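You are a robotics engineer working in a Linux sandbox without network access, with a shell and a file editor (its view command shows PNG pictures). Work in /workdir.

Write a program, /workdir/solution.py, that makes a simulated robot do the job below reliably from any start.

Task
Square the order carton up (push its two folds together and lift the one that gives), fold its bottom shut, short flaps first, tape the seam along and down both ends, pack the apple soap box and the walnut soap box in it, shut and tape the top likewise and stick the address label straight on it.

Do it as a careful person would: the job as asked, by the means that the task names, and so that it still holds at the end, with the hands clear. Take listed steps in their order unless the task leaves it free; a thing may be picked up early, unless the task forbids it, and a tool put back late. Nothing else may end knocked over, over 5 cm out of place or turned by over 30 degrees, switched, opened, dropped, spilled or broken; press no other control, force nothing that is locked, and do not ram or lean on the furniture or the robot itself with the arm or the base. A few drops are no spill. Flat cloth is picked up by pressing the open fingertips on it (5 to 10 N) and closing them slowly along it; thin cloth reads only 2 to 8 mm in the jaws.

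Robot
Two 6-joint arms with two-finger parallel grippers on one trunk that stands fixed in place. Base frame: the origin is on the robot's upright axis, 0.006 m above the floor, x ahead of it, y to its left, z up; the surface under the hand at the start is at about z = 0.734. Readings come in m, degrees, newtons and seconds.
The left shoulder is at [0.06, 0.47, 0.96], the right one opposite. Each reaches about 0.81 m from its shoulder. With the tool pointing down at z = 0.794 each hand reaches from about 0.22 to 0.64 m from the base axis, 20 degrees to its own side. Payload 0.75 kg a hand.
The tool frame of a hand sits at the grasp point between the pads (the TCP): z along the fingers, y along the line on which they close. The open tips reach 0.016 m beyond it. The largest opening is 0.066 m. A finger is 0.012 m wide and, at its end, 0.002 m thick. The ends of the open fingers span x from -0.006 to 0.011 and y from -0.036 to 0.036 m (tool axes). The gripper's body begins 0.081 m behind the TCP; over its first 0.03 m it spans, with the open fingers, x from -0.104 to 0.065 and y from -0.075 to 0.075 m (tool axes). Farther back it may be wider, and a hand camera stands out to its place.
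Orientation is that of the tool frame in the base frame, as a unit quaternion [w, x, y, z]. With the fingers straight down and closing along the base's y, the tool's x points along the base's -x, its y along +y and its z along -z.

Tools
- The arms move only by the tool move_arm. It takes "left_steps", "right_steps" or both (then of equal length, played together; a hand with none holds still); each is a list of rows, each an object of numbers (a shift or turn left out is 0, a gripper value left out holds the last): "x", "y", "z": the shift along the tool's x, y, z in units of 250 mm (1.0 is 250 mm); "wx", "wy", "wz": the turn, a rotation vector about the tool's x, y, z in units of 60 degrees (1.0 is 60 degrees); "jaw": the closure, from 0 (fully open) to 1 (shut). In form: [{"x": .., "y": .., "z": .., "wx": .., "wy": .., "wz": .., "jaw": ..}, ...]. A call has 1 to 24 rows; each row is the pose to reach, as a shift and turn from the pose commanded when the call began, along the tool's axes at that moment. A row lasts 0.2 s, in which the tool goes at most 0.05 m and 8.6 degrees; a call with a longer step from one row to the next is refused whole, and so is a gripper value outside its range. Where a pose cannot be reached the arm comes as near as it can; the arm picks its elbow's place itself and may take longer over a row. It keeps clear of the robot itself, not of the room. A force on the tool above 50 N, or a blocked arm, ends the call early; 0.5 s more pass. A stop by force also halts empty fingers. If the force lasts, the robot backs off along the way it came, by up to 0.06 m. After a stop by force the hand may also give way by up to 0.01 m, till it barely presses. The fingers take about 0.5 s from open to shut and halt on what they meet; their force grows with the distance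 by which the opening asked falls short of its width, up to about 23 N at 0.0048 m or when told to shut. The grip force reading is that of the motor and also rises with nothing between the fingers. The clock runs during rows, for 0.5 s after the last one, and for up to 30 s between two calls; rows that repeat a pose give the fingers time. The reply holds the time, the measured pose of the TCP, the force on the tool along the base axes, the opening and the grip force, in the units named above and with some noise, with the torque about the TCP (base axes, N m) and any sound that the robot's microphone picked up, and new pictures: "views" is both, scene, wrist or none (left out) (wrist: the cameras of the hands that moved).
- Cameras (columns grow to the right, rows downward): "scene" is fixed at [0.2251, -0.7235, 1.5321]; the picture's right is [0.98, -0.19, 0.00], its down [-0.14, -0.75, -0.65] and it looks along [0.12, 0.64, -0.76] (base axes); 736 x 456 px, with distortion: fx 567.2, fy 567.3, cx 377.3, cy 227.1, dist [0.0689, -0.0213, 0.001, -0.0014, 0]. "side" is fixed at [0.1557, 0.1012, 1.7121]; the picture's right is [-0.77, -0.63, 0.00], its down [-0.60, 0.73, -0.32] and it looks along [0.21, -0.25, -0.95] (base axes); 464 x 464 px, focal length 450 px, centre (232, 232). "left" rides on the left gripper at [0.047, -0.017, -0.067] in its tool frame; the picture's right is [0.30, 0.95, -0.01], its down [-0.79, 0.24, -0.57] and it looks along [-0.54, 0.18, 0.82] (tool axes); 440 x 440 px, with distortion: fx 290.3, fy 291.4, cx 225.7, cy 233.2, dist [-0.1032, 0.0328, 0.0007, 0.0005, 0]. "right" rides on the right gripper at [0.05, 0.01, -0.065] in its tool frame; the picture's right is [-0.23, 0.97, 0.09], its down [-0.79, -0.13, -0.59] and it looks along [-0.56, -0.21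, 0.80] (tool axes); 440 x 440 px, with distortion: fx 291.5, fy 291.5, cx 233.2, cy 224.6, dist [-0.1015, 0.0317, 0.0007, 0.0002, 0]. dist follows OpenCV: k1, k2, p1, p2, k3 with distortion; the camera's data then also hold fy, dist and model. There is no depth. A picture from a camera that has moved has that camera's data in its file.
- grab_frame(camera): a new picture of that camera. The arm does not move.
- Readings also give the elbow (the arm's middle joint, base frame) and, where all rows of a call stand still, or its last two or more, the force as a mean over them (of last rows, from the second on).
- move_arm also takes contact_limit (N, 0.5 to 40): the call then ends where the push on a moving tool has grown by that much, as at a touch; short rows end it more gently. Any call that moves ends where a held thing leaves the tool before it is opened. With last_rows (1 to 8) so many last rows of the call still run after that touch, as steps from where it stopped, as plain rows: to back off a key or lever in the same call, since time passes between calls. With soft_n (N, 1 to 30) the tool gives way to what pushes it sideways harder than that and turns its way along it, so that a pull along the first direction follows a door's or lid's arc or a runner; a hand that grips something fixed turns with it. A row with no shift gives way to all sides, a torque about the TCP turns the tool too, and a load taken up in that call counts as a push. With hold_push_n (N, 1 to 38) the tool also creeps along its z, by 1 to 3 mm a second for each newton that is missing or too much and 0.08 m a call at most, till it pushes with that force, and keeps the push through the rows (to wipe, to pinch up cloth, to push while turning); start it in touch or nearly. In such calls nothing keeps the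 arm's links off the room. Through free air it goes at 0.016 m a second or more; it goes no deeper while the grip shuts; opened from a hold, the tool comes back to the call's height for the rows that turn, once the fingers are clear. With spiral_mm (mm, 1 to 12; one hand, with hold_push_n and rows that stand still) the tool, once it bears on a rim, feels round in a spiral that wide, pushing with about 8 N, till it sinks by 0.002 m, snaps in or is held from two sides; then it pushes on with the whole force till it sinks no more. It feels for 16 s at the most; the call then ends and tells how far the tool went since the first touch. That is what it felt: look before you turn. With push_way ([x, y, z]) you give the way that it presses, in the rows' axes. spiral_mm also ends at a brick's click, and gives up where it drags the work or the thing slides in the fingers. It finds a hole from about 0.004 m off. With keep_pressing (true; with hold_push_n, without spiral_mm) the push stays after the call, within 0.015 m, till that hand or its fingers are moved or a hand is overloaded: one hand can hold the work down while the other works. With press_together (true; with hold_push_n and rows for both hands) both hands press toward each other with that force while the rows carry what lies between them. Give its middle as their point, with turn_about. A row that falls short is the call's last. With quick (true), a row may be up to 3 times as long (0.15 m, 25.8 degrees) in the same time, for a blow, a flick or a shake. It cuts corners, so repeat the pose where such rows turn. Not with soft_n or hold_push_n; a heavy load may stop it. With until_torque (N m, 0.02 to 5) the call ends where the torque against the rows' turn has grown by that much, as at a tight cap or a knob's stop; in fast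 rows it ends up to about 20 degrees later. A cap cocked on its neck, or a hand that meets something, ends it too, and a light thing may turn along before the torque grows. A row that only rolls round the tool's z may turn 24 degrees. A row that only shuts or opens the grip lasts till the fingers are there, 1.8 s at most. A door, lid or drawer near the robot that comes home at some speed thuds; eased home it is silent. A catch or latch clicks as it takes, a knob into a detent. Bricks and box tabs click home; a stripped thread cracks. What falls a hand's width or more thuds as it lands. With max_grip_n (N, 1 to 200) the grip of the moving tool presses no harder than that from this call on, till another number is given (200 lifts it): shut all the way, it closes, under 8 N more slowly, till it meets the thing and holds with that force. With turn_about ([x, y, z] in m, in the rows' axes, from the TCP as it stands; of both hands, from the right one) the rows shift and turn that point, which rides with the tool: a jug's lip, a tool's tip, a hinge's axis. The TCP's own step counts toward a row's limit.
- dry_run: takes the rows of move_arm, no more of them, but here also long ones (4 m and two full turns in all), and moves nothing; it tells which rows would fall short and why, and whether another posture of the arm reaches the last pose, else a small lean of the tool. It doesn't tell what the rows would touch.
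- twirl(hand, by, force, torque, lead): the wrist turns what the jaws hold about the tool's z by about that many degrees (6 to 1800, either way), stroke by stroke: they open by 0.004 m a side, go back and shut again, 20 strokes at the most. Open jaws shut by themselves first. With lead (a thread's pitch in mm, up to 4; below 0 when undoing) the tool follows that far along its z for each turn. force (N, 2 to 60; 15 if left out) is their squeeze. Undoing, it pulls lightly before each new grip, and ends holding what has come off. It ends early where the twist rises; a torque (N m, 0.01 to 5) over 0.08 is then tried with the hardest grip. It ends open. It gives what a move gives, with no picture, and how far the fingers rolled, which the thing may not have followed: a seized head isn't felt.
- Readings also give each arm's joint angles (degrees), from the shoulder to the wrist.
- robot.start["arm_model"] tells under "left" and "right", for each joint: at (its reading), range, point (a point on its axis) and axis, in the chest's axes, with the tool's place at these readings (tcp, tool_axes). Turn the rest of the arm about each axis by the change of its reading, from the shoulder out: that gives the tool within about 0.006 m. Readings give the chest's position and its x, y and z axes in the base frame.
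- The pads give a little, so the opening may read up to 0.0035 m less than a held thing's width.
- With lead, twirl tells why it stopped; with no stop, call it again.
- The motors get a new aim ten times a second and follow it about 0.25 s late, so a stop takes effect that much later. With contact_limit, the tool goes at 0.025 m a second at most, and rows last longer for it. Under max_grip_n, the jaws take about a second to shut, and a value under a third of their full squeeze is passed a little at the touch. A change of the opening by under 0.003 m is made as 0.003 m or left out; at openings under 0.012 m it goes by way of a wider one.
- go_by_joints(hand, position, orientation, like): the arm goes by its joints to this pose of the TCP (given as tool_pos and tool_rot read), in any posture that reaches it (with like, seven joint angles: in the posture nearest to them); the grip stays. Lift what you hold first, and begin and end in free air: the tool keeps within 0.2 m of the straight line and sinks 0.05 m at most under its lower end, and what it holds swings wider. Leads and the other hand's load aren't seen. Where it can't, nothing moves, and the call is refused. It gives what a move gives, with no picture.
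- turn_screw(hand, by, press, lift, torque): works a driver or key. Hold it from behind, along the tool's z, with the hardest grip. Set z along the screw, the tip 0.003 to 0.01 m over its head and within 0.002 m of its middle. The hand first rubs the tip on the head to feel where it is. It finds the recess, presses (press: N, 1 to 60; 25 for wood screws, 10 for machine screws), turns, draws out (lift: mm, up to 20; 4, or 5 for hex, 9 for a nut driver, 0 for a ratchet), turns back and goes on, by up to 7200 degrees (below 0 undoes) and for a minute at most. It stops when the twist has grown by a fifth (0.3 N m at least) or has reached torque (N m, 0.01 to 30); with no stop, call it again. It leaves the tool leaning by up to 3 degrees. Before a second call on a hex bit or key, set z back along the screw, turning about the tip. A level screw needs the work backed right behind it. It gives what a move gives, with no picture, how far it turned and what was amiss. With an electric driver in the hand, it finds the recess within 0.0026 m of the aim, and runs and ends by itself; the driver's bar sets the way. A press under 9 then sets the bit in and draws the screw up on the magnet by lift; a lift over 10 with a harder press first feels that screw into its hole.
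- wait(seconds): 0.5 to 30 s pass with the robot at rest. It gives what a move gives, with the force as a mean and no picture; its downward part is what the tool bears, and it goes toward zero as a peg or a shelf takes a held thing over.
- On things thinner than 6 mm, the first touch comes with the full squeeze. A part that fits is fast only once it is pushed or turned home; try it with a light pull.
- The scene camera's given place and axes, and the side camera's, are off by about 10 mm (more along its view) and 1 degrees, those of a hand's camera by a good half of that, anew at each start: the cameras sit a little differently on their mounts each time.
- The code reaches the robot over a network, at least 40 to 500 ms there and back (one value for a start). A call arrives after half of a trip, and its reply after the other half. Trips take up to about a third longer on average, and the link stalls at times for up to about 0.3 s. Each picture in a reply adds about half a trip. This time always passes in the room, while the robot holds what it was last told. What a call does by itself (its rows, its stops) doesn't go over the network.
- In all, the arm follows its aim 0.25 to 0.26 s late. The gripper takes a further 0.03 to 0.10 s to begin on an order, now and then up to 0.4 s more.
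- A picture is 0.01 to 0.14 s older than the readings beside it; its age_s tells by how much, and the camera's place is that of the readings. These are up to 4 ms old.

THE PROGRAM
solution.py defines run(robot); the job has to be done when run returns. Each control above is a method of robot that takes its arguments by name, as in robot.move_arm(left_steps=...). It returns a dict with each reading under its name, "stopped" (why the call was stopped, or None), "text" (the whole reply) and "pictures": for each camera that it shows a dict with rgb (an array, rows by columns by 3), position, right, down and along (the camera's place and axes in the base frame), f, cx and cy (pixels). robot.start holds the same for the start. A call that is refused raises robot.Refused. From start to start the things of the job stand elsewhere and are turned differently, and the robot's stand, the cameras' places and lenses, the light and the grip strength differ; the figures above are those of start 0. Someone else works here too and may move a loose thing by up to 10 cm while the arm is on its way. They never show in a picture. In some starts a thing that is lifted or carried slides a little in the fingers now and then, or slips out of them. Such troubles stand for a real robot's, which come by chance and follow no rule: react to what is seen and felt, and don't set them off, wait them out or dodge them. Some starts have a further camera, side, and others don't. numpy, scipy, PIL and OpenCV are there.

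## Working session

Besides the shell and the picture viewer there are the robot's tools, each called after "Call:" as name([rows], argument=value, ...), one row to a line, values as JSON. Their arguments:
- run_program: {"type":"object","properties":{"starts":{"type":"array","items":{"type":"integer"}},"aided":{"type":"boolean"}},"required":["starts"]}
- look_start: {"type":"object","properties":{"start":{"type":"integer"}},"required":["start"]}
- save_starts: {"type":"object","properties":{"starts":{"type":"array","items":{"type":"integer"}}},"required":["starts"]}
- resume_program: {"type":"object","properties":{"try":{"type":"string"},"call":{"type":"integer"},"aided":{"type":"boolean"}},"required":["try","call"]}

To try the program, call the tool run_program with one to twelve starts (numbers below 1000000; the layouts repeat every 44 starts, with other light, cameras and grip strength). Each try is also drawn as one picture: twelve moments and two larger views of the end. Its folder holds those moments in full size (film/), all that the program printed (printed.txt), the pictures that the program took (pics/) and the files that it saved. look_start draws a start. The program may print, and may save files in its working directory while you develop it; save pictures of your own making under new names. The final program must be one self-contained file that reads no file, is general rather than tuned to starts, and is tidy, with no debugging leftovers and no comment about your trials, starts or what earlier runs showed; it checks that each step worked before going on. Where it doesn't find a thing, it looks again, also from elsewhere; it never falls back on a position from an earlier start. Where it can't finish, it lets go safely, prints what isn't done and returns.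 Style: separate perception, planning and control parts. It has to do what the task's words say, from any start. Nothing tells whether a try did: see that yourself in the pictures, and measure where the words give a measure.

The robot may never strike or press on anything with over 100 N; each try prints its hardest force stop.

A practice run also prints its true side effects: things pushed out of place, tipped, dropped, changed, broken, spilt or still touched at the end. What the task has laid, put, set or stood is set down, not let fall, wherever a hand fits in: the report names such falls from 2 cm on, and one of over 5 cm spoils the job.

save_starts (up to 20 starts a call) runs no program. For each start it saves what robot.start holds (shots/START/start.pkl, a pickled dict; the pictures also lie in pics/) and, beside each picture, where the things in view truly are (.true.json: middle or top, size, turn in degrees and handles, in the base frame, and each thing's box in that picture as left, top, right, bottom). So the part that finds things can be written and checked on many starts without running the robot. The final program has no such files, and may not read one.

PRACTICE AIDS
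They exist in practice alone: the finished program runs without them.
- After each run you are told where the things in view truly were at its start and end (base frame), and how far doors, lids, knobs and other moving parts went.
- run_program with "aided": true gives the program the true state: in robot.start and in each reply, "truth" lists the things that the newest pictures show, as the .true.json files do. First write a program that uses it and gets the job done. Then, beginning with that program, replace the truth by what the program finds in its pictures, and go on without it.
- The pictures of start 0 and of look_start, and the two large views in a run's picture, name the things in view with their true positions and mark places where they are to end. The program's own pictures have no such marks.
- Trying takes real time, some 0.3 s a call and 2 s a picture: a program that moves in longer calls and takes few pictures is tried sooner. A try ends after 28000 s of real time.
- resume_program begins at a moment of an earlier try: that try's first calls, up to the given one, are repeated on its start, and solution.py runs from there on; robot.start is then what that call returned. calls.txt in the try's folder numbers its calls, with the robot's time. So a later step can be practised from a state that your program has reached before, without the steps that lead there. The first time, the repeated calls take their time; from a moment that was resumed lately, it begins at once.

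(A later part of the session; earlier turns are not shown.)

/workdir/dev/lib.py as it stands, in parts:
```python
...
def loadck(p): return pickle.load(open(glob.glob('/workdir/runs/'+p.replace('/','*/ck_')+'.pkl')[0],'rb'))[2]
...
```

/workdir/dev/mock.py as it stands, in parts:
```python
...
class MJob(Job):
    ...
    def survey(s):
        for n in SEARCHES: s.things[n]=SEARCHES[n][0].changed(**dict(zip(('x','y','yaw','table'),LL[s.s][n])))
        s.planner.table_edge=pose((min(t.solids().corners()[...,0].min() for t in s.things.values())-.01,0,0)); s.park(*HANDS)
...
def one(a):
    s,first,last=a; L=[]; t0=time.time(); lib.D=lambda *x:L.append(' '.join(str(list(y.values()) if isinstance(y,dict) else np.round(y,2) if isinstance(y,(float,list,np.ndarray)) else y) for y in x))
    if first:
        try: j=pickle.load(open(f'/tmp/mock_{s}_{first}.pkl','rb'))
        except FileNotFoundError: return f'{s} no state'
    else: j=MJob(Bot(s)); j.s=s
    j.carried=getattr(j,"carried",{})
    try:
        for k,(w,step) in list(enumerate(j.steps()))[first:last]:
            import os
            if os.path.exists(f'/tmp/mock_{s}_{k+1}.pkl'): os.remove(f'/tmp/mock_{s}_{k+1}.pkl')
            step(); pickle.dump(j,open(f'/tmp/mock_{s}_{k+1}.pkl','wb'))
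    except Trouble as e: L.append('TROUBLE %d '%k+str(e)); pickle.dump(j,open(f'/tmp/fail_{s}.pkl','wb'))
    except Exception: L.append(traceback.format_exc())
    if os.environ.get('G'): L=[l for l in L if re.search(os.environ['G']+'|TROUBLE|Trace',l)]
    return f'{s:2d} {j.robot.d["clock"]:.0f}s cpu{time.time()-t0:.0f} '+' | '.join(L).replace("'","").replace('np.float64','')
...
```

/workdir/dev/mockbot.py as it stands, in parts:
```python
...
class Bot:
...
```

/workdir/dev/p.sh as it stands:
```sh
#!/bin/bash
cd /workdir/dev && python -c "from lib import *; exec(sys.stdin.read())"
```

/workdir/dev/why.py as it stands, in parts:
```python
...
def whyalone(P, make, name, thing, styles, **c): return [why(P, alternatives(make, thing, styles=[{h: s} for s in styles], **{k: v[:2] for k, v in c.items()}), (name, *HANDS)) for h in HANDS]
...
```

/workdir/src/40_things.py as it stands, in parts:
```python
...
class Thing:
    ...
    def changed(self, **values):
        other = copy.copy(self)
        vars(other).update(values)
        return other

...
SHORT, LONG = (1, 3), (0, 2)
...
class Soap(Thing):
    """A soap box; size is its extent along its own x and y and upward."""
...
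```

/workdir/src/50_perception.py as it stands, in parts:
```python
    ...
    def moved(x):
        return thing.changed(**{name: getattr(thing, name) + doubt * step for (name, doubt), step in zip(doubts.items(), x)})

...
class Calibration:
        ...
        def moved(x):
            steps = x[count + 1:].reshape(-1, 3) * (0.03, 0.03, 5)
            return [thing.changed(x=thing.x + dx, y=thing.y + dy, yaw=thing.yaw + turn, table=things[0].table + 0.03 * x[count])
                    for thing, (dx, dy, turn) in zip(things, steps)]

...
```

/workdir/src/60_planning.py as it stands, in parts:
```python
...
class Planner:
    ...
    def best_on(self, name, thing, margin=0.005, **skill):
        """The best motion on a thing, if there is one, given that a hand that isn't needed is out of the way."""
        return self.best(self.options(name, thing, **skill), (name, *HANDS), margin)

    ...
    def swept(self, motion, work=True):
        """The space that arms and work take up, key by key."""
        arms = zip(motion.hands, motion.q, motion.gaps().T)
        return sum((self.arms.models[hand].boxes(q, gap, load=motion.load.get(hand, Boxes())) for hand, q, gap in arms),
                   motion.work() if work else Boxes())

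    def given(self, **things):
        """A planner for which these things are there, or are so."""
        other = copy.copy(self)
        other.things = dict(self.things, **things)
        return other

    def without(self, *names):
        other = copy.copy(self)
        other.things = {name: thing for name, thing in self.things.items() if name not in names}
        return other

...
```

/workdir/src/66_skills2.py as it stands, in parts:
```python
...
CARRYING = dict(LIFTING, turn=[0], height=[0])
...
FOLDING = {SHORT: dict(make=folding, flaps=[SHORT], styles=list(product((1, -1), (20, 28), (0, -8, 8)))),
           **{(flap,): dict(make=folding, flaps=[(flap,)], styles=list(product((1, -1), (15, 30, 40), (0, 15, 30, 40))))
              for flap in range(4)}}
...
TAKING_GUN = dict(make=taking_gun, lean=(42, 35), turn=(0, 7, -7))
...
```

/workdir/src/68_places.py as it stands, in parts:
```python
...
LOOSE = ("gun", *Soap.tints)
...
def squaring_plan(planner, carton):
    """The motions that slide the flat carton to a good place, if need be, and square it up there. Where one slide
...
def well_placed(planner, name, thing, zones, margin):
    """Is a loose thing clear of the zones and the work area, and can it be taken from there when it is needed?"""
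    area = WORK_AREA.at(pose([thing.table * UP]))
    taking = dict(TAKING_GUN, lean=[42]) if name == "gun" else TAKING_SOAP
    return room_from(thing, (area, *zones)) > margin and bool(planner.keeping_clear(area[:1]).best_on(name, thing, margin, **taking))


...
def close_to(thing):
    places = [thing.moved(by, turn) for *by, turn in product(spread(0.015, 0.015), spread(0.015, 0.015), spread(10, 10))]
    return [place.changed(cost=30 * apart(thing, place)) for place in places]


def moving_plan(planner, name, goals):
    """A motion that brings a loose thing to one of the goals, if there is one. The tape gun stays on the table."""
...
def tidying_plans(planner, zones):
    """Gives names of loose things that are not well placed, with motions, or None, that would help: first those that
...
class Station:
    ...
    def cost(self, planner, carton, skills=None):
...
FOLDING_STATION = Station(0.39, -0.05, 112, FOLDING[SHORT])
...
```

```bash
cd /workdir/dev && cat > guntest.py <<'EOF'
from mock import *
def one(s):
    lib.D=lambda *a:None
    j=MJob(Bot(s)); j.s=s; j.survey(); P=j.planner; g0=j.things['gun']; t0=time.time()
    zones=[P.swept(m) for m in squaring_plan(P.without(*LOOSE), j.things["carton"])]
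    for n in Soap.tints: del j.things[n]
    o=[]
    for d in ((-.018,0),(.018,0),(0,.018),(0,-.018),(-.015,.015)):
        g=j.things['gun']=g0.moved(d)
        if well_placed(P,'gun',g,zones,.01): o.append('ok'); continue
        plan=next((p for n,p in tidying_plans(P,zones) if p),None)
        if not plan: o.append('NOPLAN'+('(take)' if P.best_on('gun',g,**TAKING_GUN) else '')); continue
        goal=plan.choice['goal']
        o.append('mv'+''.join('+' if moving_plan(P.given(gun=goal.moved(e)),'gun',close_to(g)) else 'X' for e in ((0,0),(-.015,0),(0,.015))))
    return s,o,round(time.time()-t0)
if __name__=='__main__':
    for r in Pool(2).imap(one,list(map(int,sys.argv[1:])) or range(40)): print(*r,flush=True)
EOF
time python guntest.py
```

```text
0 ['mv+++', 'mv+++', 'mv+++', 'mv+++', 'mv+++'] 37
1 ['ok', 'ok', 'ok', 'ok', 'ok'] 4
2 ['mv+++', 'ok', 'mv+++', 'ok', 'mv+++'] 10
3 ['ok', 'ok', 'ok', 'ok', 'ok'] 12
4 ['ok', 'ok', 'ok', 'ok', 'ok'] 9
5 ['mv+++', 'mv+++', 'mv+++', 'mv+++', 'mv+++'] 11
6 ['mv+++', 'mv+++', 'mv+++', 'mv+++', 'mv+++'] 20
7 ['ok', 'ok', 'ok', 'ok', 'ok'] 12
8 ['ok', 'ok', 'ok', 'ok', 'ok'] 8
9 ['ok', 'ok', 'ok', 'ok', 'ok'] 7
10 ['mv+++', 'mv+++', 'mv+++', 'mv+++', 'mv+++'] 15
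11 ['mv+++', 'mv+++', 'mv+++', 'mv+++', 'mv+++'] 12
12 ['mv+++', 'mv+++', 'mv+++', 'mv+++', 'mv+++'] 17
13 ['mv+++', 'mv+++', 'mv+++', 'mv+++', 'mv+++'] 12
14 ['mv+++', 'mv+++', 'mv+++', 'mv+++', 'mv+++'] 16
15 ['mv+++', 'mv+++', 'mv+++', 'mv+++', 'mv+++'] 9
16 ['mv+++', 'mv+++', 'mv+++', 'mv+++', 'mv+++'] 11
17 ['ok', 'mv+++', 'mv+++', 'ok', 'mv+++'] 9
18 ['mv+++', 'mv+++', 'mv+++', 'mv+++', 'mv+++'] 22
19 ['ok', 'ok', 'mv+++', 'ok', 'ok'] 7
20 ['mv+++', 'mv+++', 'mv+++', 'mv+++', 'mv+++'] 14
21 ['mv+++', 'mv+++', 'mv+++', 'mv+++', 'mv+++'] 11
22 ['mv+++', 'mv+++', 'mv+++', 'mv+++', 'mv+++'] 19
23 ['mv+++', 'mv+++', 'mv+++', 'mv+++', 'mv+++'] 12
24 ['mv+++', 'ok', 'mv+++', 'mv+++', 'mv+++'] 11
25 ['mv+++', 'mv+++', 'mv+++', 'ok', 'mv+++'] 17
26 ['mv+++', 'mv+++', 'mv+++', 'mv+++', 'mv+++'] 20
27 ['mv+++', 'mv+++', 'mv+++', 'mv+++', 'mv+++'] 11
28 ['ok', 'ok', 'ok', 'ok', 'ok'] 6
29 ['ok', 'ok', 'mv+++', 'ok', 'ok'] 20
30 ['ok', 'mv+++', 'mv+++', 'ok', 'mv+++'] 13
31 ['ok', 'ok', 'ok', 'ok', 'ok'] 10
32 ['ok', 'ok', 'ok', 'ok', 'ok'] 7
33 ['ok', 'ok', 'mv+++', 'ok', 'mv+++'] 9
34 ['mv+++', 'mv+++', 'mv+++', 'mv+++', 'mv+++'] 13
35 ['mv+++', 'mv+++', 'mv+++', 'mv+++', 'mv+++'] 21
36 ['ok', 'ok', 'mv+++', 'ok', 'mv+++'] 11
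37 ['mv+++', 'mv+++', 'mv+++', 'mv+++', 'mv+++'] 11
38 ['ok', 'ok', 'ok', 'ok', 'ok'] 10
39 ['mv+++', 'mv+++', 'mv+++', 'mv+++', 'mv+++'] 16
real	4m31.588s
user	8m40.292s
sys	0m0.936s
```

```bash
cd /workdir/dev && ls /tmp/mock_*_11.pkl | wc -l && time G=XXXX N=3 python mock.py 11 14
```

```text
40
 0 834s cpu0 Traceback (most recent call last):
  File "/workdir/dev/mock.py", line 24, in one
    step(); pickle.dump(j,open(f/tmp/mock_{s}_{k+1}.pkl,wb))
    ~~~~^^
  File "/workdir/src/85_steps.py", line 410, in lay_label
    self.take_label()
    ~~~~~~~~~~~~~~~^^
  File "/workdir/src/85_steps.py", line 350, in take_label
    self.park("right")
    ~~~~~~~~~^^^^^^^^^
  File "/workdir/src/80_job.py", line 54, in park
    if abs(self.rest[hand] - self.arms.goal[hand]).max() > 0.01:
           ^^^^^^^^^
AttributeError: MJob object has no attribute rest

 1 725s cpu0 Traceback (most recent call last):
  File "/workdir/dev/mock.py", line 24, in one
    step(); pickle.dump(j,open(f/tmp/mock_{s}_{k+1}.pkl,wb))
    ~~~~^^
  File "/workdir/src/85_steps.py", line 410, in lay_label
    self.take_label()
    ~~~~~~~~~~~~~~~^^
  File "/workdir/src/85_steps.py", line 350, in take_label
    self.park("right")
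    ~~~~~~~~~^^^^^^^^^
  File "/workdir/src/80_job.py", line 54, in park
    if abs(self.rest[hand] - self.arms.goal[hand]).max() > 0.01:
           ^^^^^^^^^
AttributeError: MJob object has no attribute rest

 2 747s cpu0 Traceback (most recent call last):
  File "/workdir/dev/mock.py", line 24, in one
    step(); pickle.dump(j,open(f/tmp/mock_{s}_{k+1}.pkl,wb))
    ~~~~^^
  File "/workdir/src/85_steps.py", line 410, in lay_label
    self.take_label()
    ~~~~~~~~~~~~~~~^^
  File "/workdir/src/85_steps.py", line 350, in take_label
    self.park("right")
    ~~~~~~~~~^^^^^^^^^
  File "/workdir/src/80_job.py", line 54, in park
    if abs(self.rest[hand] - self.arms.goal[hand]).max() > 0.01:
           ^^^^^^^^^
AttributeError: MJob object has no attribute rest

 3 766s cpu0 Traceback (most recent call last):
  File "/workdir/dev/mock.py", line 24, in one
    step(); pickle.dump(j,open(f/tmp/mock_{s}_{k+1}.pkl,wb))
    ~~~~^^
  File "/workdir/src/85_steps.py", line 410, in lay_label
    self.take_label()
    ~~~~~~~~~~~~~~~^^
  File "/workdir/src/85_steps.py", line 350, in take_label
    self.park("right")
    ~~~~~~~~~^^^^^^^^^
  File "/workdir/src/80_job.py", line 54, in park
    if abs(self.rest[hand] - self.arms.goal[hand]).max() > 0.01:
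           ^^^^^^^^^
AttributeError: MJob object has no attribute rest

 4 783s cpu0 Traceback (most recent call last):
  File "/workdir/dev/mock.py", line 24, in one
    step(); pickle.dump(j,open(f/tmp/mock_{s}_{k+1}.pkl,wb))
    ~~~~^^
  File "/workdir/src/85_steps.py", line 410, in lay_label
    self.take_label()
    ~~~~~~~~~~~~~~~^^
  File "/workdir/src/85_steps.py", line 350, in take_label
    self.park("right")
    ~~~~~~~~~^^^^^^^^^
  File "/workdir/src/80_job.py", line 54, in park
    if abs(self.rest[hand] - self.arms.goal[hand]).max() > 0.01:
           ^^^^^^^^^
AttributeError: MJob object has no attribute rest

 5 784s cpu0 Traceback (most recent call last):
  File "/workdir/dev/mock.py", line 24, in one
    step(); pickle.dump(j,open(f/tmp/mock_{s}_{k+1}.pkl,wb))
    ~~~~^^
  File "/workdir/src/85_steps.py", line 410, in lay_label
    self.take_label()
    ~~~~~~~~~~~~~~~^^
  File "/workdir/src/85_steps.py", line 350, in take_label
    self.park("right")
    ~~~~~~~~~^^^^^^^^^
  File "/workdir/src/80_job.py", line 54, in park
    if abs(self.rest[hand] - self.arms.goal[hand]).max() > 0.01:
           ^^^^^^^^^
AttributeError: MJob object has no attribute rest

 6 819s cpu0 Traceback (most recent call last):
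  File "/workdir/dev/mock.py", line 24, in one
    step(); pickle.dump(j,open(f/tmp/mock_{s}_{k+1}.pkl,wb))
    ~~~~^^
  File "/workdir/src/85_steps.py", line 410, in lay_label
    self.take_label()
    ~~~~~~~~~~~~~~~^^
  File "/workdir/src/85_steps.py", line 350, in take_label
    self.park("right")
    ~~~~~~~~~^^^^^^^^^
  File "/workdir/src/80_job.py", line 54, in park
    if abs(self.rest[hand] - self.arms.goal[hand]).max() > 0.01:
           ^^^^^^^^^
AttributeError: MJob object has no attribute rest

 7 806s cpu1 Traceback (most recent call last):
  File "/workdir/dev/mock.py", line 24, in one
    step(); pickle.dump(j,open(f/tmp/mock_{s}_{k+1}.pkl,wb))
    ~~~~^^
  File "/workdir/src/85_steps.py", line 410, in lay_label
    self.take_label()
    ~~~~~~~~~~~~~~~^^
  File "/workdir/src/85_steps.py", line 350, in take_label
    self.park("right")
    ~~~~~~~~~^^^^^^^^^
  File "/workdir/src/80_job.py", line 54, in park
    if abs(self.rest[hand] - self.arms.goal[hand]).max() > 0.01:
           ^^^^^^^^^
AttributeError: MJob object has no attribute rest

 8 761s cpu0 Traceback (most recent call last):
  File "/workdir/dev/mock.py", line 24, in one
    step(); pickle.dump(j,open(f/tmp/mock_{s}_{k+1}.pkl,wb))
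    ~~~~^^
  File "/workdir/src/85_steps.py", line 410, in lay_label
    self.take_label()
    ~~~~~~~~~~~~~~~^^
  File "/workdir/src/85_steps.py", line 350, in take_label
    self.park("right")
    ~~~~~~~~~^^^^^^^^^
  File "/workdir/src/80_job.py", line 54, in park
    if abs(self.rest[hand] - self.arms.goal[hand]).max() > 0.01:
           ^^^^^^^^^
AttributeError: MJob object has no attribute rest

 9 556s cpu7 TROUBLE 11 no place to work on the carton
10 568s cpu7 TROUBLE 11 no place to work on the carton
11 753s cpu0 Traceback (most recent call last):
  File "/workdir/dev/mock.py", line 24, in one
    step(); pickle.dump(j,open(f/tmp/mock_{s}_{k+1}.pkl,wb))
    ~~~~^^
  File "/workdir/src/85_steps.py", line 410, in lay_label
    self.take_label()
    ~~~~~~~~~~~~~~~^^
  File "/workdir/src/85_steps.py", line 350, in take_label
    self.park("right")
    ~~~~~~~~~^^^^^^^^^
  File "/workdir/src/80_job.py", line 54, in park
    if abs(self.rest[hand] - self.arms.goal[hand]).max() > 0.01:
           ^^^^^^^^^
AttributeError: MJob object has no attribute rest

12 809s cpu0 Traceback (most recent call last):
  File "/workdir/dev/mock.py", line 24, in one
    step(); pickle.dump(j,open(f/tmp/mock_{s}_{k+1}.pkl,wb))
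    ~~~~^^
  File "/workdir/src/85_steps.py", line 410, in lay_label
    self.take_label()
    ~~~~~~~~~~~~~~~^^
  File "/workdir/src/85_steps.py", line 350, in take_label
    self.park("right")
    ~~~~~~~~~^^^^^^^^^
  File "/workdir/src/80_job.py", line 54, in park
    if abs(self.rest[hand] - self.arms.goal[hand]).max() > 0.01:
           ^^^^^^^^^
AttributeError: MJob object has no attribute rest

13 756s cpu0 Traceback (most recent call last):
  File "/workdir/dev/mock.py", line 24, in one
    step(); pickle.dump(j,open(f/tmp/mock_{s}_{k+1}.pkl,wb))
    ~~~~^^
  File "/workdir/src/85_steps.py", line 410, in lay_label
    self.take_label()
    ~~~~~~~~~~~~~~~^^
  File "/workdir/src/85_steps.py", line 350, in take_label
    self.park("right")
    ~~~~~~~~~^^^^^^^^^
  File "/workdir/src/80_job.py", line 54, in park
    if abs(self.rest[hand] - self.arms.goal[hand]).max() > 0.01:
           ^^^^^^^^^
AttributeError: MJob object has no attribute rest

14 793s cpu0 Traceback (most recent call last):
  File "/workdir/dev/mock.py", line 24, in one
    step(); pickle.dump(j,open(f/tmp/mock_{s}_{k+1}.pkl,wb))
    ~~~~^^
  File "/workdir/src/85_steps.py", line 410, in lay_label
    self.take_label()
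    ~~~~~~~~~~~~~~~^^
  File "/workdir/src/85_steps.py", line 350, in take_label
    self.park("right")
    ~~~~~~~~~^^^^^^^^^
  File "/workdir/src/80_job.py", line 54, in park
    if abs(self.rest[hand] - self.arms.goal[hand]).max() > 0.01:
           ^^^^^^^^^
AttributeError: MJob object has no attribute rest

15 802s cpu0 Traceback (most recent call last):
  File "/workdir/dev/mock.py", line 24, in one
    step(); pickle.dump(j,open(f/tmp/mock_{s}_{k+1}.pkl,wb))
    ~~~~^^
  File "/workdir/src/85_steps.py", line 410, in lay_label
    self.take_label()
    ~~~~~~~~~~~~~~~^^
  File "/workdir/src/85_steps.py", line 350, in take_label
    self.park("right")
    ~~~~~~~~~^^^^^^^^^
  File "/workdir/src/80_job.py", line 54, in park
    if abs(self.rest[hand] - self.arms.goal[hand]).max() > 0.01:
           ^^^^^^^^^
AttributeError: MJob object has no attribute rest

16 782s cpu0 Traceback (most recent call last):
  File "/workdir/dev/mock.py", line 24, in one
    step(); pickle.dump(j,open(f/tmp/mock_{s}_{k+1}.pkl,wb))
    ~~~~^^
  File "/workdir/src/85_steps.py", line 410, in lay_label
    self.take_label()
    ~~~~~~~~~~~~~~~^^
  File "/workdir/src/85_steps.py", line 350, in take_label
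    self.park("right")
    ~~~~~~~~~^^^^^^^^^
  File "/workdir/src/80_job.py", line 54, in park
    if abs(self.rest[hand] - self.arms.goal[hand]).max() > 0.01:
           ^^^^^^^^^
AttributeError: MJob object has no attribute rest

17 747s cpu0 Traceback (most recent call last):
  File "/workdir/dev/mock.py", line 24, in one
    step(); pickle.dump(j,open(f/tmp/mock_{s}_{k+1}.pkl,wb))
    ~~~~^^
  File "/workdir/src/85_steps.py", line 410, in lay_label
    self.take_label()
    ~~~~~~~~~~~~~~~^^
  File "/workdir/src/85_steps.py", line 350, in take_label
    self.park("right")
    ~~~~~~~~~^^^^^^^^^
  File "/workdir/src/80_job.py", line 54, in park
    if abs(self.rest[hand] - self.arms.goal[hand]).max() > 0.01:
           ^^^^^^^^^
AttributeError: MJob object has no attribute rest

18 824s cpu0 Traceback (most recent call last):
  File "/workdir/dev/mock.py", line 24, in one
    step(); pickle.dump(j,open(f/tmp/mock_{s}_{k+1}.pkl,wb))
    ~~~~^^
  File "/workdir/src/85_steps.py", line 410, in lay_label
    self.take_label()
    ~~~~~~~~~~~~~~~^^
  File "/workdir/src/85_steps.py", line 350, in take_label
    self.park("right")
    ~~~~~~~~~^^^^^^^^^
  File "/workdir/src/80_job.py", line 54, in park
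    if abs(self.rest[hand] - self.arms.goal[hand]).max() > 0.01:
           ^^^^^^^^^
AttributeError: MJob object has no attribute rest

19 782s cpu0 Traceback (most recent call last):
  File "/workdir/dev/mock.py", line 24, in one
    step(); pickle.dump(j,open(f/tmp/mock_{s}_{k+1}.pkl,wb))
    ~~~~^^
  File "/workdir/src/85_steps.py", line 410, in lay_label
    self.take_label()
    ~~~~~~~~~~~~~~~^^
  File "/workdir/src/85_steps.py", line 350, in take_label
    self.park("right")
    ~~~~~~~~~^^^^^^^^^
  File "/workdir/src/80_job.py", line 54, in park
    if abs(self.rest[hand] - self.arms.goal[hand]).max() > 0.01:
           ^^^^^^^^^
AttributeError: MJob object has no attribute rest

20 801s cpu0 Traceback (most recent call last):
  File "/workdir/dev/mock.py", line 24, in one
    step(); pickle.dump(j,open(f/tmp/mock_{s}_{k+1}.pkl,wb))
    ~~~~^^
  File "/workdir/src/85_steps.py", line 410, in lay_label
    self.take_label()
    ~~~~~~~~~~~~~~~^^
  File "/workdir/src/85_steps.py", line 350, in take_label
    self.park("right")
    ~~~~~~~~~^^^^^^^^^
  File "/workdir/src/80_job.py", line 54, in park
    if abs(self.rest[hand] - self.arms.goal[hand]).max() > 0.01:
           ^^^^^^^^^
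AttributeError: MJob object has no attribute rest

21 805s cpu0 Traceback (most recent call last):
  File "/workdir/dev/mock.py", line 24, in one
    step(); pickle.dump(j,open(f/tmp/mock_{s}_{k+1}.pkl,wb))
    ~~~~^^
  File "/workdir/src/85_steps.py", line 410, in lay_label
    self.take_label()
    ~~~~~~~~~~~~~~~^^
  File "/workdir/src/85_steps.py", line 350, in take_label
    self.park("right")
    ~~~~~~~~~^^^^^^^^^
  File "/workdir/src/80_job.py", line 54, in park
    if abs(self.rest[hand] - self.arms.goal[hand]).max() > 0.01:
           ^^^^^^^^^
AttributeError: MJob object has no attribute rest

22 795s cpu0 Traceback (most recent call last):
  File "/workdir/dev/mock.py", line 24, in one
    step(); pickle.dump(j,open(f/tmp/mock_{s}_{k+1}.pkl,wb))
    ~~~~^^
  File "/workdir/src/85_steps.py", line 410, in lay_label
    self.take_label()
    ~~~~~~~~~~~~~~~^^
  File "/workdir/src/85_steps.py", line 350, in take_label
    self.park("right")
    ~~~~~~~~~^^^^^^^^^
  File "/workdir/src/80_job.py", line 54, in park
    if abs(self.rest[hand] - self.arms.goal[hand]).max() > 0.01:
           ^^^^^^^^^
AttributeError: MJob object has no attribute rest

23 775s cpu0 Traceback (most recent call last):
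  File "/workdir/dev/mock.py", line 24, in one
    step(); pickle.dump(j,open(f/tmp/mock_{s}_{k+1}.pkl,wb))
    ~~~~^^
  File "/workdir/src/85_steps.py", line 410, in lay_label
    self.take_label()
    ~~~~~~~~~~~~~~~^^
  File "/workdir/src/85_steps.py", line 350, in take_label
    self.park("right")
    ~~~~~~~~~^^^^^^^^^
  File "/workdir/src/80_job.py", line 54, in park
    if abs(self.rest[hand] - self.arms.goal[hand]).max() > 0.01:
           ^^^^^^^^^
AttributeError: MJob object has no attribute rest

24 928s cpu1 
25 560s cpu7 TROUBLE 11 no place to work on the carton
26 804s cpu0 Traceback (most recent call last):
  File "/workdir/dev/mock.py", line 24, in one
    step(); pickle.dump(j,open(f/tmp/mock_{s}_{k+1}.pkl,wb))
    ~~~~^^
  File "/workdir/src/85_steps.py", line 410, in lay_label
    self.take_label()
    ~~~~~~~~~~~~~~~^^
  File "/workdir/src/85_steps.py", line 350, in take_label
    self.park("right")
    ~~~~~~~~~^^^^^^^^^
  File "/workdir/src/80_job.py", line 54, in park
    if abs(self.rest[hand] - self.arms.goal[hand]).max() > 0.01:
           ^^^^^^^^^
AttributeError: MJob object has no attribute rest

27 529s cpu8 TROUBLE 11 no place to work on the carton
28 768s cpu0 Traceback (most recent call last):
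  File "/workdir/dev/mock.py", line 24, in one
    step(); pickle.dump(j,open(f/tmp/mock_{s}_{k+1}.pkl,wb))
    ~~~~^^
  File "/workdir/src/85_steps.py", line 410, in lay_label
    self.take_label()
    ~~~~~~~~~~~~~~~^^
  File "/workdir/src/85_steps.py", line 350, in take_label
    self.park("right")
    ~~~~~~~~~^^^^^^^^^
  File "/workdir/src/80_job.py", line 54, in park
    if abs(self.rest[hand] - self.arms.goal[hand]).max() > 0.01:
           ^^^^^^^^^
AttributeError: MJob object has no attribute rest

29 901s cpu1 
30 838s cpu0 Traceback (most recent call last):
  File "/workdir/dev/mock.py", line 24, in one
    step(); pickle.dump(j,open(f/tmp/mock_{s}_{k+1}.pkl,wb))
    ~~~~^^
  File "/workdir/src/85_steps.py", line 410, in lay_label
    self.take_label()
    ~~~~~~~~~~~~~~~^^
  File "/workdir/src/85_steps.py", line 350, in take_label
    self.park("right")
    ~~~~~~~~~^^^^^^^^^
  File "/workdir/src/80_job.py", line 54, in park
    if abs(self.rest[hand] - self.arms.goal[hand]).max() > 0.01:
           ^^^^^^^^^
AttributeError: MJob object has no attribute rest

31 798s cpu0 Traceback (most recent call last):
  File "/workdir/dev/mock.py", line 24, in one
    step(); pickle.dump(j,open(f/tmp/mock_{s}_{k+1}.pkl,wb))
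    ~~~~^^
  File "/workdir/src/85_steps.py", line 410, in lay_label
    self.take_label()
    ~~~~~~~~~~~~~~~^^
  File "/workdir/src/85_steps.py", line 350, in take_label
    self.park("right")
    ~~~~~~~~~^^^^^^^^^
  File "/workdir/src/80_job.py", line 54, in park
    if abs(self.rest[hand] - self.arms.goal[hand]).max() > 0.01:
           ^^^^^^^^^
AttributeError: MJob object has no attribute rest

32 837s cpu0 Traceback (most recent call last):
  File "/workdir/dev/mock.py", line 24, in one
    step(); pickle.dump(j,open(f/tmp/mock_{s}_{k+1}.pkl,wb))
    ~~~~^^
  File "/workdir/src/85_steps.py", line 410, in lay_label
    self.take_label()
    ~~~~~~~~~~~~~~~^^
  File "/workdir/src/85_steps.py", line 350, in take_label
    self.park("right")
    ~~~~~~~~~^^^^^^^^^
  File "/workdir/src/80_job.py", line 54, in park
    if abs(self.rest[hand] - self.arms.goal[hand]).max() > 0.01:
           ^^^^^^^^^
AttributeError: MJob object has no attribute rest

33 521s cpu7 TROUBLE 11 no place to work on the carton
34 769s cpu0 Traceback (most recent call last):
  File "/workdir/dev/mock.py", line 24, in one
    step(); pickle.dump(j,open(f/tmp/mock_{s}_{k+1}.pkl,wb))
    ~~~~^^
  File "/workdir/src/85_steps.py", line 410, in lay_label
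    self.take_label()
    ~~~~~~~~~~~~~~~^^
  File "/workdir/src/85_steps.py", line 350, in take_label
    self.park("right")
    ~~~~~~~~~^^^^^^^^^
  File "/workdir/src/80_job.py", line 54, in park
    if abs(self.rest[hand] - self.arms.goal[hand]).max() > 0.01:
           ^^^^^^^^^
AttributeError: MJob object has no attribute rest

35 804s cpu0 Traceback (most recent call last):
  File "/workdir/dev/mock.py", line 24, in one
    step(); pickle.dump(j,open(f/tmp/mock_{s}_{k+1}.pkl,wb))
    ~~~~^^
  File "/workdir/src/85_steps.py", line 410, in lay_label
    self.take_label()
    ~~~~~~~~~~~~~~~^^
  File "/workdir/src/85_steps.py", line 350, in take_label
    self.park("right")
    ~~~~~~~~~^^^^^^^^^
  File "/workdir/src/80_job.py", line 54, in park
    if abs(self.rest[hand] - self.arms.goal[hand]).max() > 0.01:
           ^^^^^^^^^
AttributeError: MJob object has no attribute rest

36 779s cpu0 Traceback (most recent call last):
  File "/workdir/dev/mock.py", line 24, in one
    step(); pickle.dump(j,open(f/tmp/mock_{s}_{k+1}.pkl,wb))
    ~~~~^^
  File "/workdir/src/85_steps.py", line 410, in lay_label
    self.take_label()
    ~~~~~~~~~~~~~~~^^
  File "/workdir/src/85_steps.py", line 350, in take_label
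    self.park("right")
    ~~~~~~~~~^^^^^^^^^
  File "/workdir/src/80_job.py", line 54, in park
    if abs(self.rest[hand] - self.arms.goal[hand]).max() > 0.01:
           ^^^^^^^^^
AttributeError: MJob object has no attribute rest

37 760s cpu0 Traceback (most recent call last):
  File "/workdir/dev/mock.py", line 24, in one
    step(); pickle.dump(j,open(f/tmp/mock_{s}_{k+1}.pkl,wb))
    ~~~~^^
  File "/workdir/src/85_steps.py", line 410, in lay_label
    self.take_label()
    ~~~~~~~~~~~~~~~^^
  File "/workdir/src/85_steps.py", line 350, in take_label
    self.park("right")
    ~~~~~~~~~^^^^^^^^^
  File "/workdir/src/80_job.py", line 54, in park
    if abs(self.rest[hand] - self.arms.goal[hand]).max() > 0.01:
           ^^^^^^^^^
AttributeError: MJob object has no attribute rest

38 796s cpu0 Traceback (most recent call last):
  File "/workdir/dev/mock.py", line 24, in one
    step(); pickle.dump(j,open(f/tmp/mock_{s}_{k+1}.pkl,wb))
    ~~~~^^
  File "/workdir/src/85_steps.py", line 410, in lay_label
    self.take_label()
    ~~~~~~~~~~~~~~~^^
  File "/workdir/src/85_steps.py", line 350, in take_label
    self.park("right")
    ~~~~~~~~~^^^^^^^^^
  File "/workdir/src/80_job.py", line 54, in park
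    if abs(self.rest[hand] - self.arms.goal[hand]).max() > 0.01:
           ^^^^^^^^^
AttributeError: MJob object has no attribute rest

39 823s cpu0 Traceback (most recent call last):
  File "/workdir/dev/mock.py", line 24, in one
    step(); pickle.dump(j,open(f/tmp/mock_{s}_{k+1}.pkl,wb))
    ~~~~^^
  File "/workdir/src/85_steps.py", line 410, in lay_label
    self.take_label()
    ~~~~~~~~~~~~~~~^^
  File "/workdir/src/85_steps.py", line 350, in take_label
    self.park("right")
    ~~~~~~~~~^^^^^^^^^
  File "/workdir/src/80_job.py", line 54, in park
    if abs(self.rest[hand] - self.arms.goal[hand]).max() > 0.01:
           ^^^^^^^^^
AttributeError: MJob object has no attribute rest

real	0m24.277s
user	0m40.235s
sys	0m0.292s
```

```bash
cd /workdir && grep -n -B30 -A6 "no place" runs/129_start2205/dbg.txt | cut -c1-220 | head -90
```

```text
152-383 800s   spread 0.003
153-386 814s   spread 0.001
154-387 819s   spread 0.001
155-391 822s   see carton {'x': 0.346, 'y': -0.046, 'yaw': 108.2, 'table': 0.732, 'below': 90.0, 'corner': 93.1, 'flap0': 0.1, 'flap1': -0.3, 'flap2': 1.0, 'flap3': 2.1} agr [(0.65, 234), (0.47, 62), (0.59, 21)] res 0.42
156-391 822s CK 7
157-391 822s ===== 7 pack the apple soap box
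158-393 829s take the apple {'end': 180} 0.606
159-397 839s   see apple {'x': 0.399, 'y': 0.39, 'yaw': 96.5, 'table': 0.732} agr [(0.0, 0), (0.85, 35)] res 0.56 err [-7.  5. -2.] 0.5
160-397 839s   see apple {'x': 0.399, 'y': 0.39, 'yaw': 96.5, 'table': 0.732} agr [(0.0, 0), (0.85, 35)] res 0.56 err [-7.  5. -2.] 0.5
161-403 850s   see apple {'x': 0.398, 'y': 0.391, 'yaw': 95.9, 'table': 0.732} agr [(0.93, 52), (0.0, 0)] res 0.93 err [-8.  6. -2.] -0.1
162-414 866s reach into the carton {'hand': 'left', 'slot': -1, 'side': 1, 'tilt': 6, 'entry': 15} 1.937
163-417 875s   see carton {'x': 0.345, 'y': -0.042, 'yaw': 108.6, 'table': 0.732, 'below': 90.0, 'corner': 96.8, 'flap0': 0.1, 'flap1': -0.3, 'flap2': 1.2, 'flap3': 1.8} agr [(0.7, 102)] res 0.82 err [-8. 13. -2.] 0.6
164-417 875s reach into the carton {'hand': 'left', 'slot': -1, 'side': 1, 'tilt': 6, 'entry': 15} 1.606
165-419 877s   see carton {'x': 0.344, 'y': -0.04, 'yaw': 108.6, 'table': 0.732, 'below': 90.0, 'corner': 98.0, 'flap0': 0.1, 'flap1': -0.5, 'flap2': 1.1, 'flap3': 1.4} agr [(0.71, 107)] res 0.80 err [-9. 16. -2.] 0.6
166-425 888s    l [ 0.395 -0.054  0.786] err [4. 1. 1.] 0deg F [-5.7, 11.3, 0.8] gap 0.054
167-427 888s   >>  Kbf=90 fbf=90 lbf=90 lw=87 rbf=90 ('order ca', [0.422, -0.022, 0.786], -72.0, 90)
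168-431 897s   packed 120.6
169-431 897s CK 8
170-431 897s ===== 8 pack the walnut soap box
171-431 897s take the walnut {'end': 180} 0.219
172-434 901s   see walnut {'x': 0.316, 'y': 0.309, 'yaw': 21.4, 'table': 0.732} agr [(0.0, 0), (0.64, 35)] res 0.62 err [-8.  5. -2.] 0.4
173-434 901s   see walnut {'x': 0.316, 'y': 0.309, 'yaw': 21.4, 'table': 0.732} agr [(0.0, 0), (0.64, 35)] res 0.62 err [-8.  5. -2.] 0.4
174-439 908s   see walnut {'x': 0.317, 'y': 0.308, 'yaw': 21.6, 'table': 0.732} agr [(0.88, 52), (0.77, 12)] res 0.96 err [-7.  4. -2.] 0.6
175-450 923s reach into the carton {'hand': 'left', 'slot': 1, 'side': 1, 'tilt': 6, 'entry': 0} 1.464
176-453 930s   see carton {'x': 0.345, 'y': -0.04, 'yaw': 108.5, 'table': 0.732, 'below': 90.0, 'corner': 98.7, 'flap0': 0.1, 'flap1': -1.0, 'flap2': 1.2, 'flap3': 1.5} agr [(0.69, 123)] res 0.78 err [-9. 17. -2.] 0.5
177-459 940s    l [0.373 0.    0.786] err [-0. -0.  1.] 0deg F [0.4, 0.2, 1.5] gap 0.054
178-461 940s   >>  Kbf=90 fbf=90 lbf=90 lw=87 rbf=90 ('order ca', [0.422, -0.022, 0.786], -72.0, 90)
179-465 949s   packed 126.25
180-465 949s CK 9
181-465 949s ===== 9 fold the top's short flaps
182:465 949s TROUBLE Trouble('no place to work on the carton') ['fold', 'bring', 'turn_carton', 'find']
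183-466 949s   >>  Kbf=90 fbf=90 lbf=90 lw=87 rbf=90 ('order ca', [0.422, -0.022, 0.786], -72.0, 90)
184-470 986s   see carton {'x': 0.346, 'y': -0.044, 'yaw': 108.2, 'table': 0.732, 'below': 90.0, 'corner': 94.9, 'flap0': -1.4, 'flap1': 0.4, 'flap2': 2.2, 'flap3': 0.1} agr [(0.64, 322)] res 0.57 err [-5.  8. -2.] 0.2
185-471 986s   see gun {'x': 0.472, 'y': -0.523, 'yaw': 53.2, 'table': 0.732, 'cost': 0.0} agr [(0.73, 172)] res 1.00 err [-2.  1. -2.] 0.2
186-472 986s   see feeder {'x': 0.463, 'y': 0.167, 'yaw': -86.3, 'table': 0.732} agr [(0.75, 178)] res 1.00 err [-9.  6. -2.] 0.7
187-472 986s astray []
188-472 986s CK 9r1
```

```bash
cd /workdir && cat dev/why.py | head -40; grep -n "CARRYING\|^LIFTING\|^STANDING_UP\|^FOLDING" src/66_skills2.py; sed -n 1,50p src/66_skills2.py
```

```text
from collections import Counter
PARTS = 'motor rail d405 bracket cam'.split()
def why1(P, m, without=(), margin=0.005):
    if not np.isfinite(P.postures(m)):
        for k, h in enumerate(m.hands):
            qs = [P.arms.models[h].backward(m.series('T')[:, k], f) for f in (0, 1)]; q = max(qs, key=lambda q: (headroom(q) > 3).sum()); r = headroom(q); i = r.argmin()
            if r[i] <= 3: return h[0] + (' reach' if not np.isfinite(q[i]).all() or q[i, 2] < .48 else ' j%d' % np.minimum(q[i] - LIMITS[:, 0], LIMITS[:, 1] - q[i]).argmin()) + ' p%d' % m.keys[i].phase
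        return 'jump'
    obs = {n: t.solids() for n, t in P.things.items() if n not in without}; obs.update(stand=STAND, room=ROOM_WALLS, around=m.around); g = m.gaps(); W = []
    for k, h in enumerate(m.hands):
        ld = m.load.get(h, P.arms.load[h]); l0 = Boxes() if len(m.keys[0].work.half) else ld; whole, body = (P.arms.models[h].boxes(m.q[k], g[:, k], t, ld if t else l0) for t in (1, 0)); W.append(whole)
        for n, o, b, mg in [(n, o, whole, margin) for n, o in obs.items()] + [('table', Boxes.spanning((0, 1, -1.2, 1, 0.5, P.things["carton"].table)), body, margin), ('work', m.work(), body, 0)] + [(o, P.arms.boxes(o), body, margin) for o in HANDS if o not in (*m.hands, *without)]:
            c = b.clearance(o)
            if c.min() < mg:
                j = np.argmin([b[i:i + 1].clearance(o).min() for i in range(len(b.half))]); nf = 8 if b is whole else 4
                return '%s %s-%s p%d' % (h[0], (PARTS + ['finger'] * nf + ['load'] * len((ld if b is whole else l0).half) + ['upper'] * 2 + ['fore'] * 3 + ['wrist'])[j], n, m.keys[c.argmin()].phase)
    if len(W) == 2 and W[0].clearance(W[1]).min() - .005 < margin: return 'arms p%d' % m.keys[W[0].clearance(W[1]).argmin()].phase
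    for n, o in obs.items():
        c = m.work().clearance(o, .03)
        if c.min() < min(.008, c[0] - .002): return 'work-%s p%d' % (n, m.keys[c.argmin()].phase)
    return 'ok'
def why(P, motions, without=(), margin=0.005): return Counter(why1(P, m, without, margin) for m in motions).most_common(30)
_choose = Planner.choose
def choose(s, purpose, motions, without=(), margin=0.005):
    motions = list(motions)
    try: return _choose(s, purpose, motions, without, margin)
    except Trouble: D('WHY', purpose, str(why(s, motions[::len(motions) // 150 + 1], without, margin)[:5])); raise
Planner.choose = choose
_options = Planner.options
def whyalone(P, make, name, thing, styles, **c): return [why(P, alternatives(make, thing, styles=[{h: s} for s in styles], **{k: v[:2] for k, v in c.items()}), (name, *HANDS)) for h in HANDS]
def options(s, name, thing, make, **c):
    L = list(_options(s, name, thing, make, **c))
    if not L and 'styles' in c and sys._getframe(1).f_code.co_name == 'reach': D('WHY alone', str([w[:4] for w in whyalone(s, make, name, thing, **c)]))
    return L
Planner.options = options
def WHYST(st, P, carton, goal, way):
    if not os.environ.get('WHY'): return '-'
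    for c, sk in [(goal, s) for s in st.skills] + [(carton, dict(way, goal=[goal]))]:
        if st.cost(P, c, [sk]) == np.inf:
            n = 'feeder' if sk is TAKING_LABEL else 'carton'; P = P.given(carton=c); c = P.things[n]; sk = dict(sk); make = sk.pop('make'); L = list(_options(P, n, c, make, **sk))
44:LIFTING = dict(make=handling, styles=list(product((0, 40, 140, 180, 220, 320), (-9, 9), (-9, 9))), height=(0.15, 0.21))
45:STANDING_UP = dict(LIFTING, turn=[90], higher=(0, 0.028))
46:CARRYING = dict(LIFTING, turn=[0], height=[0])
112:FOLDING = {SHORT: dict(make=folding, flaps=[SHORT], styles=list(product((1, -1), (20, 28), (0, -8, 8)))),


def wall_for(hand, carton, walls):
    """Of two opposite walls, the one on this hand's side."""
    return max(walls, key=lambda wall: carton.walls()[wall, 1, 1] * Arm(hand).sign)


def handling(carton, styles, goal, turn, height, higher=0.0):
    """The open fingertips squeeze the end walls, lift the carton to a height, turn it over about the line between them
    and set it down at the goal.

    A hand's style is the slant of the line through its two fingertips, and its tilt about that line at the start and
    at the end; tilted by more than some 15 degrees, fingertips don't grip. Phases: squeeze; lift; turn; set down; off.
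    """
    slack = 0.0
    if isinstance(carton, LyingCarton):  # the squeeze brings leaning walls upright
        slack, carton = 0.8 * WIDTH * abs(cos(carton.corner)), carton.changed(corner=90)
    middle, place, axis, solids, grips = carton.middle[:3, 3], goal.middle[:3, 3], seam_of(carton)[1], carton.solids(), []
    wanted = (0.1 + goal.table - np.array([middle[2], place[2]])).clip(0, (0.018, 0.012))
    for hand, (slant, *tilts) in styles.items():  # off the middle of the wall, where the hand would be too near the table
        raised = (wanted + (0, higher * (1 - 0.5 * abs(sin(slant))))) @ [UP, UP @ rotation(axis, turn)]
        wall = shifted(carton.walls()[wall_for(hand, carton, SHORT)], raised)
        grips.append((wall @ pose(-0.004 * Y, spin(1, np.radians(slant)) @ axes(Y, X)), tilts))
    swivel = azimuth(seam_of(goal)[1]) - azimuth(axis)

    def key(part, above=0.0, clear=0.0, high=0.0):
        turned_over = about(middle, UP, part * swivel) @ about(middle, axis, part * turn)
        lift = carton.table + max(above - solids.at(turned_over).corners()[..., 2].min(), high - middle[2])
        moved, T = shifted(turned_over, part * (place - middle) * [1, 1, 0] + lift * UP), []
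        for grip, tilts in grips:
            tilt = np.interp(part, (0, 1), tilts)
            T.append(moved @ backed(backed(grip, clear + 0.007 * abs(sin(tilt))) @ pose(R=spin(1, np.radians(tilt))), TIP))
        return dict(T=T, force=[(moved @ grip)[:3, 2] * (0 if clear else 12) for grip, _ in grips], work=solids.at(moved))

    cost = goal.cost + height + 10 * higher + sum(0.05 + 0.3 * abs(sin(slant)) for slant, _, _ in styles.values())
    motion = Motion(styles, gap=0.056, **key(0, clear=0.025 + slack), cost=cost)
    motion.to(**key(0, clear=0.003), step=0.01).to(**key(0), rows=6).to(rows=2).then().to(**key(0, 0.025), step=0.005).then()
    for part in np.linspace(0, 1, abs(turn) // 20 + 3):
        motion.to(**key(part, 0.025, high=height), step=0.01, turn=4)
    motion.then().to(**key(1, 0.025), step=0.01).to(**key(1, 0.001), step=0.004).then()
    return motion.to(**key(1, clear=0.002), rows=6).to(**key(1, clear=0.025), step=0.012)


LIFTING = dict(make=handling, styles=list(product((0, 40, 140, 180, 220, 320), (-9, 9), (-9, 9))), height=(0.15, 0.21))
STANDING_UP = dict(LIFTING, turn=[90], higher=(0, 0.028))
CARRYING = dict(LIFTING, turn=[0], height=[0])


def shoving(thing, hand, spot, way, gap, lean, roll, swing=0, room=0.03):
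    """Two fingertips push a thing from a spot at its side, as far as way goes. Phases: down; push; off."""
```

```bash
cd /workdir/dev && python - <<'EOF'
import re
s=open('mock.py').read()
s=s.replace('''    j.carried=getattr(j,"carried",{})''','''    j.carried=getattr(j,"carried",{})
    if not hasattr(j,'rest'): j.rest=MJob(Bot(s)).rest''').replace("L.append(traceback.format_exc())","L.append('Trace '+' '.join(traceback.format_exc().split(chr(10))[-5:])[-300:])")
open('mock.py','w').write(s)
EOF
time G=XXXX N=3 python mock.py 11 14 | cut -c1-200 | tr '\n' ';'
```

```text
 0 960s cpu1 ; 1 842s cpu1 ; 2 858s cpu1 ; 3 873s cpu1 ; 4 896s cpu1 ; 5 912s cpu1 ; 6 957s cpu1 ; 7 923s cpu4 ; 8 875s cpu1 ; 9 556s cpu7 TROUBLE 11 no place to work on the carton;10 568s cpu7 TROUBLE 11 no place to work on the carton;11 879s cpu1 ;12 937s cpu1 ;13 885s cpu1 ;14 920s cpu2 ;15 932s cpu1 ;16 917s cpu1 ;17 870s cpu1 ;18 958s cpu1 ;19 891s cpu1 ;20 933s cpu1 ;21 924s cpu1 ;22 921s cpu1 ;23 907s cpu1 ;24 928s cpu1 ;25 560s cpu7 TROUBLE 11 no place to work on the carton;26 957s cpu1 ;27 529s cpu8 TROUBLE 11 no place to work on the carton;28 885s cpu1 ;29 899s cpu1 ;30 946s cpu1 ;31 917s cpu1 ;32 971s cpu1 ;33 521s cpu7 TROUBLE 11 no place to work on the carton;34 907s cpu1 ;35 932s cpu1 ;36 885s cpu1 ;37 889s cpu1 ;38 905s cpu1 ;39 950s cpu1 ;
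real	0m38.150s
user	1m12.007s
sys	0m1.380s
```

```bash
cd /workdir/dev && time G=XXXX N=3 python mock.py 0 14 9 10 25 27 33 0 | cut -c1-200 | tr '\n' ';'
```

```text
 9 246s cpu37 TROUBLE 5 the carton doesnt stay where it is;10 265s cpu40 TROUBLE 5 the carton doesnt stay where it is;25 949s cpu64 ;27 917s cpu57 ;33 871s cpu50 ; 0 981s cpu119 ;
real	3m40.130s
user	6m1.803s
sys	0m1.022s
```

```bash
cd /workdir && time dev/p.sh <<'EOF'
j=loadck('129_start2205/9'); P=j.planner; c=j.things['carton']
print(c.x,c.y,c.yaw,c.corner, j.things['feeder'].place, j.things['feeder'].yaw)
sk=dict(FOLDING[SHORT]); make=sk.pop('make')
print(whyalone(P,make,'carton',c,**sk))
sk=dict(CARRYING); make=sk.pop('make')
print(whyalone(P,make,'carton',c,goal=[c],**sk))
for dy in (0,-.002,-.004,-.006):
    for corner in (98.7,95,90):
        cc=c.changed(y=c.y+dy,corner=corner)
        print(dy,corner,FOLDING_STATION.cost(P,cc), FOLDING_STATION.cost(P,cc,[dict(CARRYING,goal=[cc])]))
EOF
```

```text
0.3446125718039578 -0.039961043215606416 108.49070411517125 98.73291476142761 [0.4653 0.1664 0.7316] -86.34513802171475
[[('l cam-work p2', 4), ('l d405-work p2', 3), ('ok', 3), ('l cam-work p3', 1), ('l d405-work p3', 1)], [('r cam-work p2', 6), ('r j3 p2', 3), ('r d405-work p2', 2), ('r j5 p3', 1)]]
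[[('l j4 p0', 7), ('l j4 p4', 5), ('l fore-stand p0', 3), ('l j3 p1', 2), ('l wrist-stand p0', 2), ('l j3 p0', 1), ('l j3 p2', 1), ('l j5 p1', 1), ('l rail-stand p0', 1), ('l d405-stand p1', 1)], [('r d405-table p0', 9), ('r d405-table p4', 3), ('ok', 3), ('r j5 p1', 2), ('r cam-table p0', 2), ('r rail-table p0', 2), ('r j5 p2', 1), ('r cam-table p4', 1), ('r rail-table p4', 1)]]
0 98.7 inf inf
0 95 2.5205254176557848 inf
0 90 2.2194912803190685 1.5457935876917517
-0.002 98.7 inf inf
-0.002 95 2.4383644709675423 inf
-0.002 90 2.2171730693823353 1.5445976497915652
-0.004 98.7 inf inf
-0.004 95 2.356208236264265 inf
-0.004 90 2.2148595289084585 1.5434046053155273
-0.006 98.7 inf inf
-0.006 95 2.3027755450011456 inf
-0.006 90 2.2125507324719487 1.5422145017040292
real	0m6.154s
user	0m5.992s
sys	0m0.062s
```

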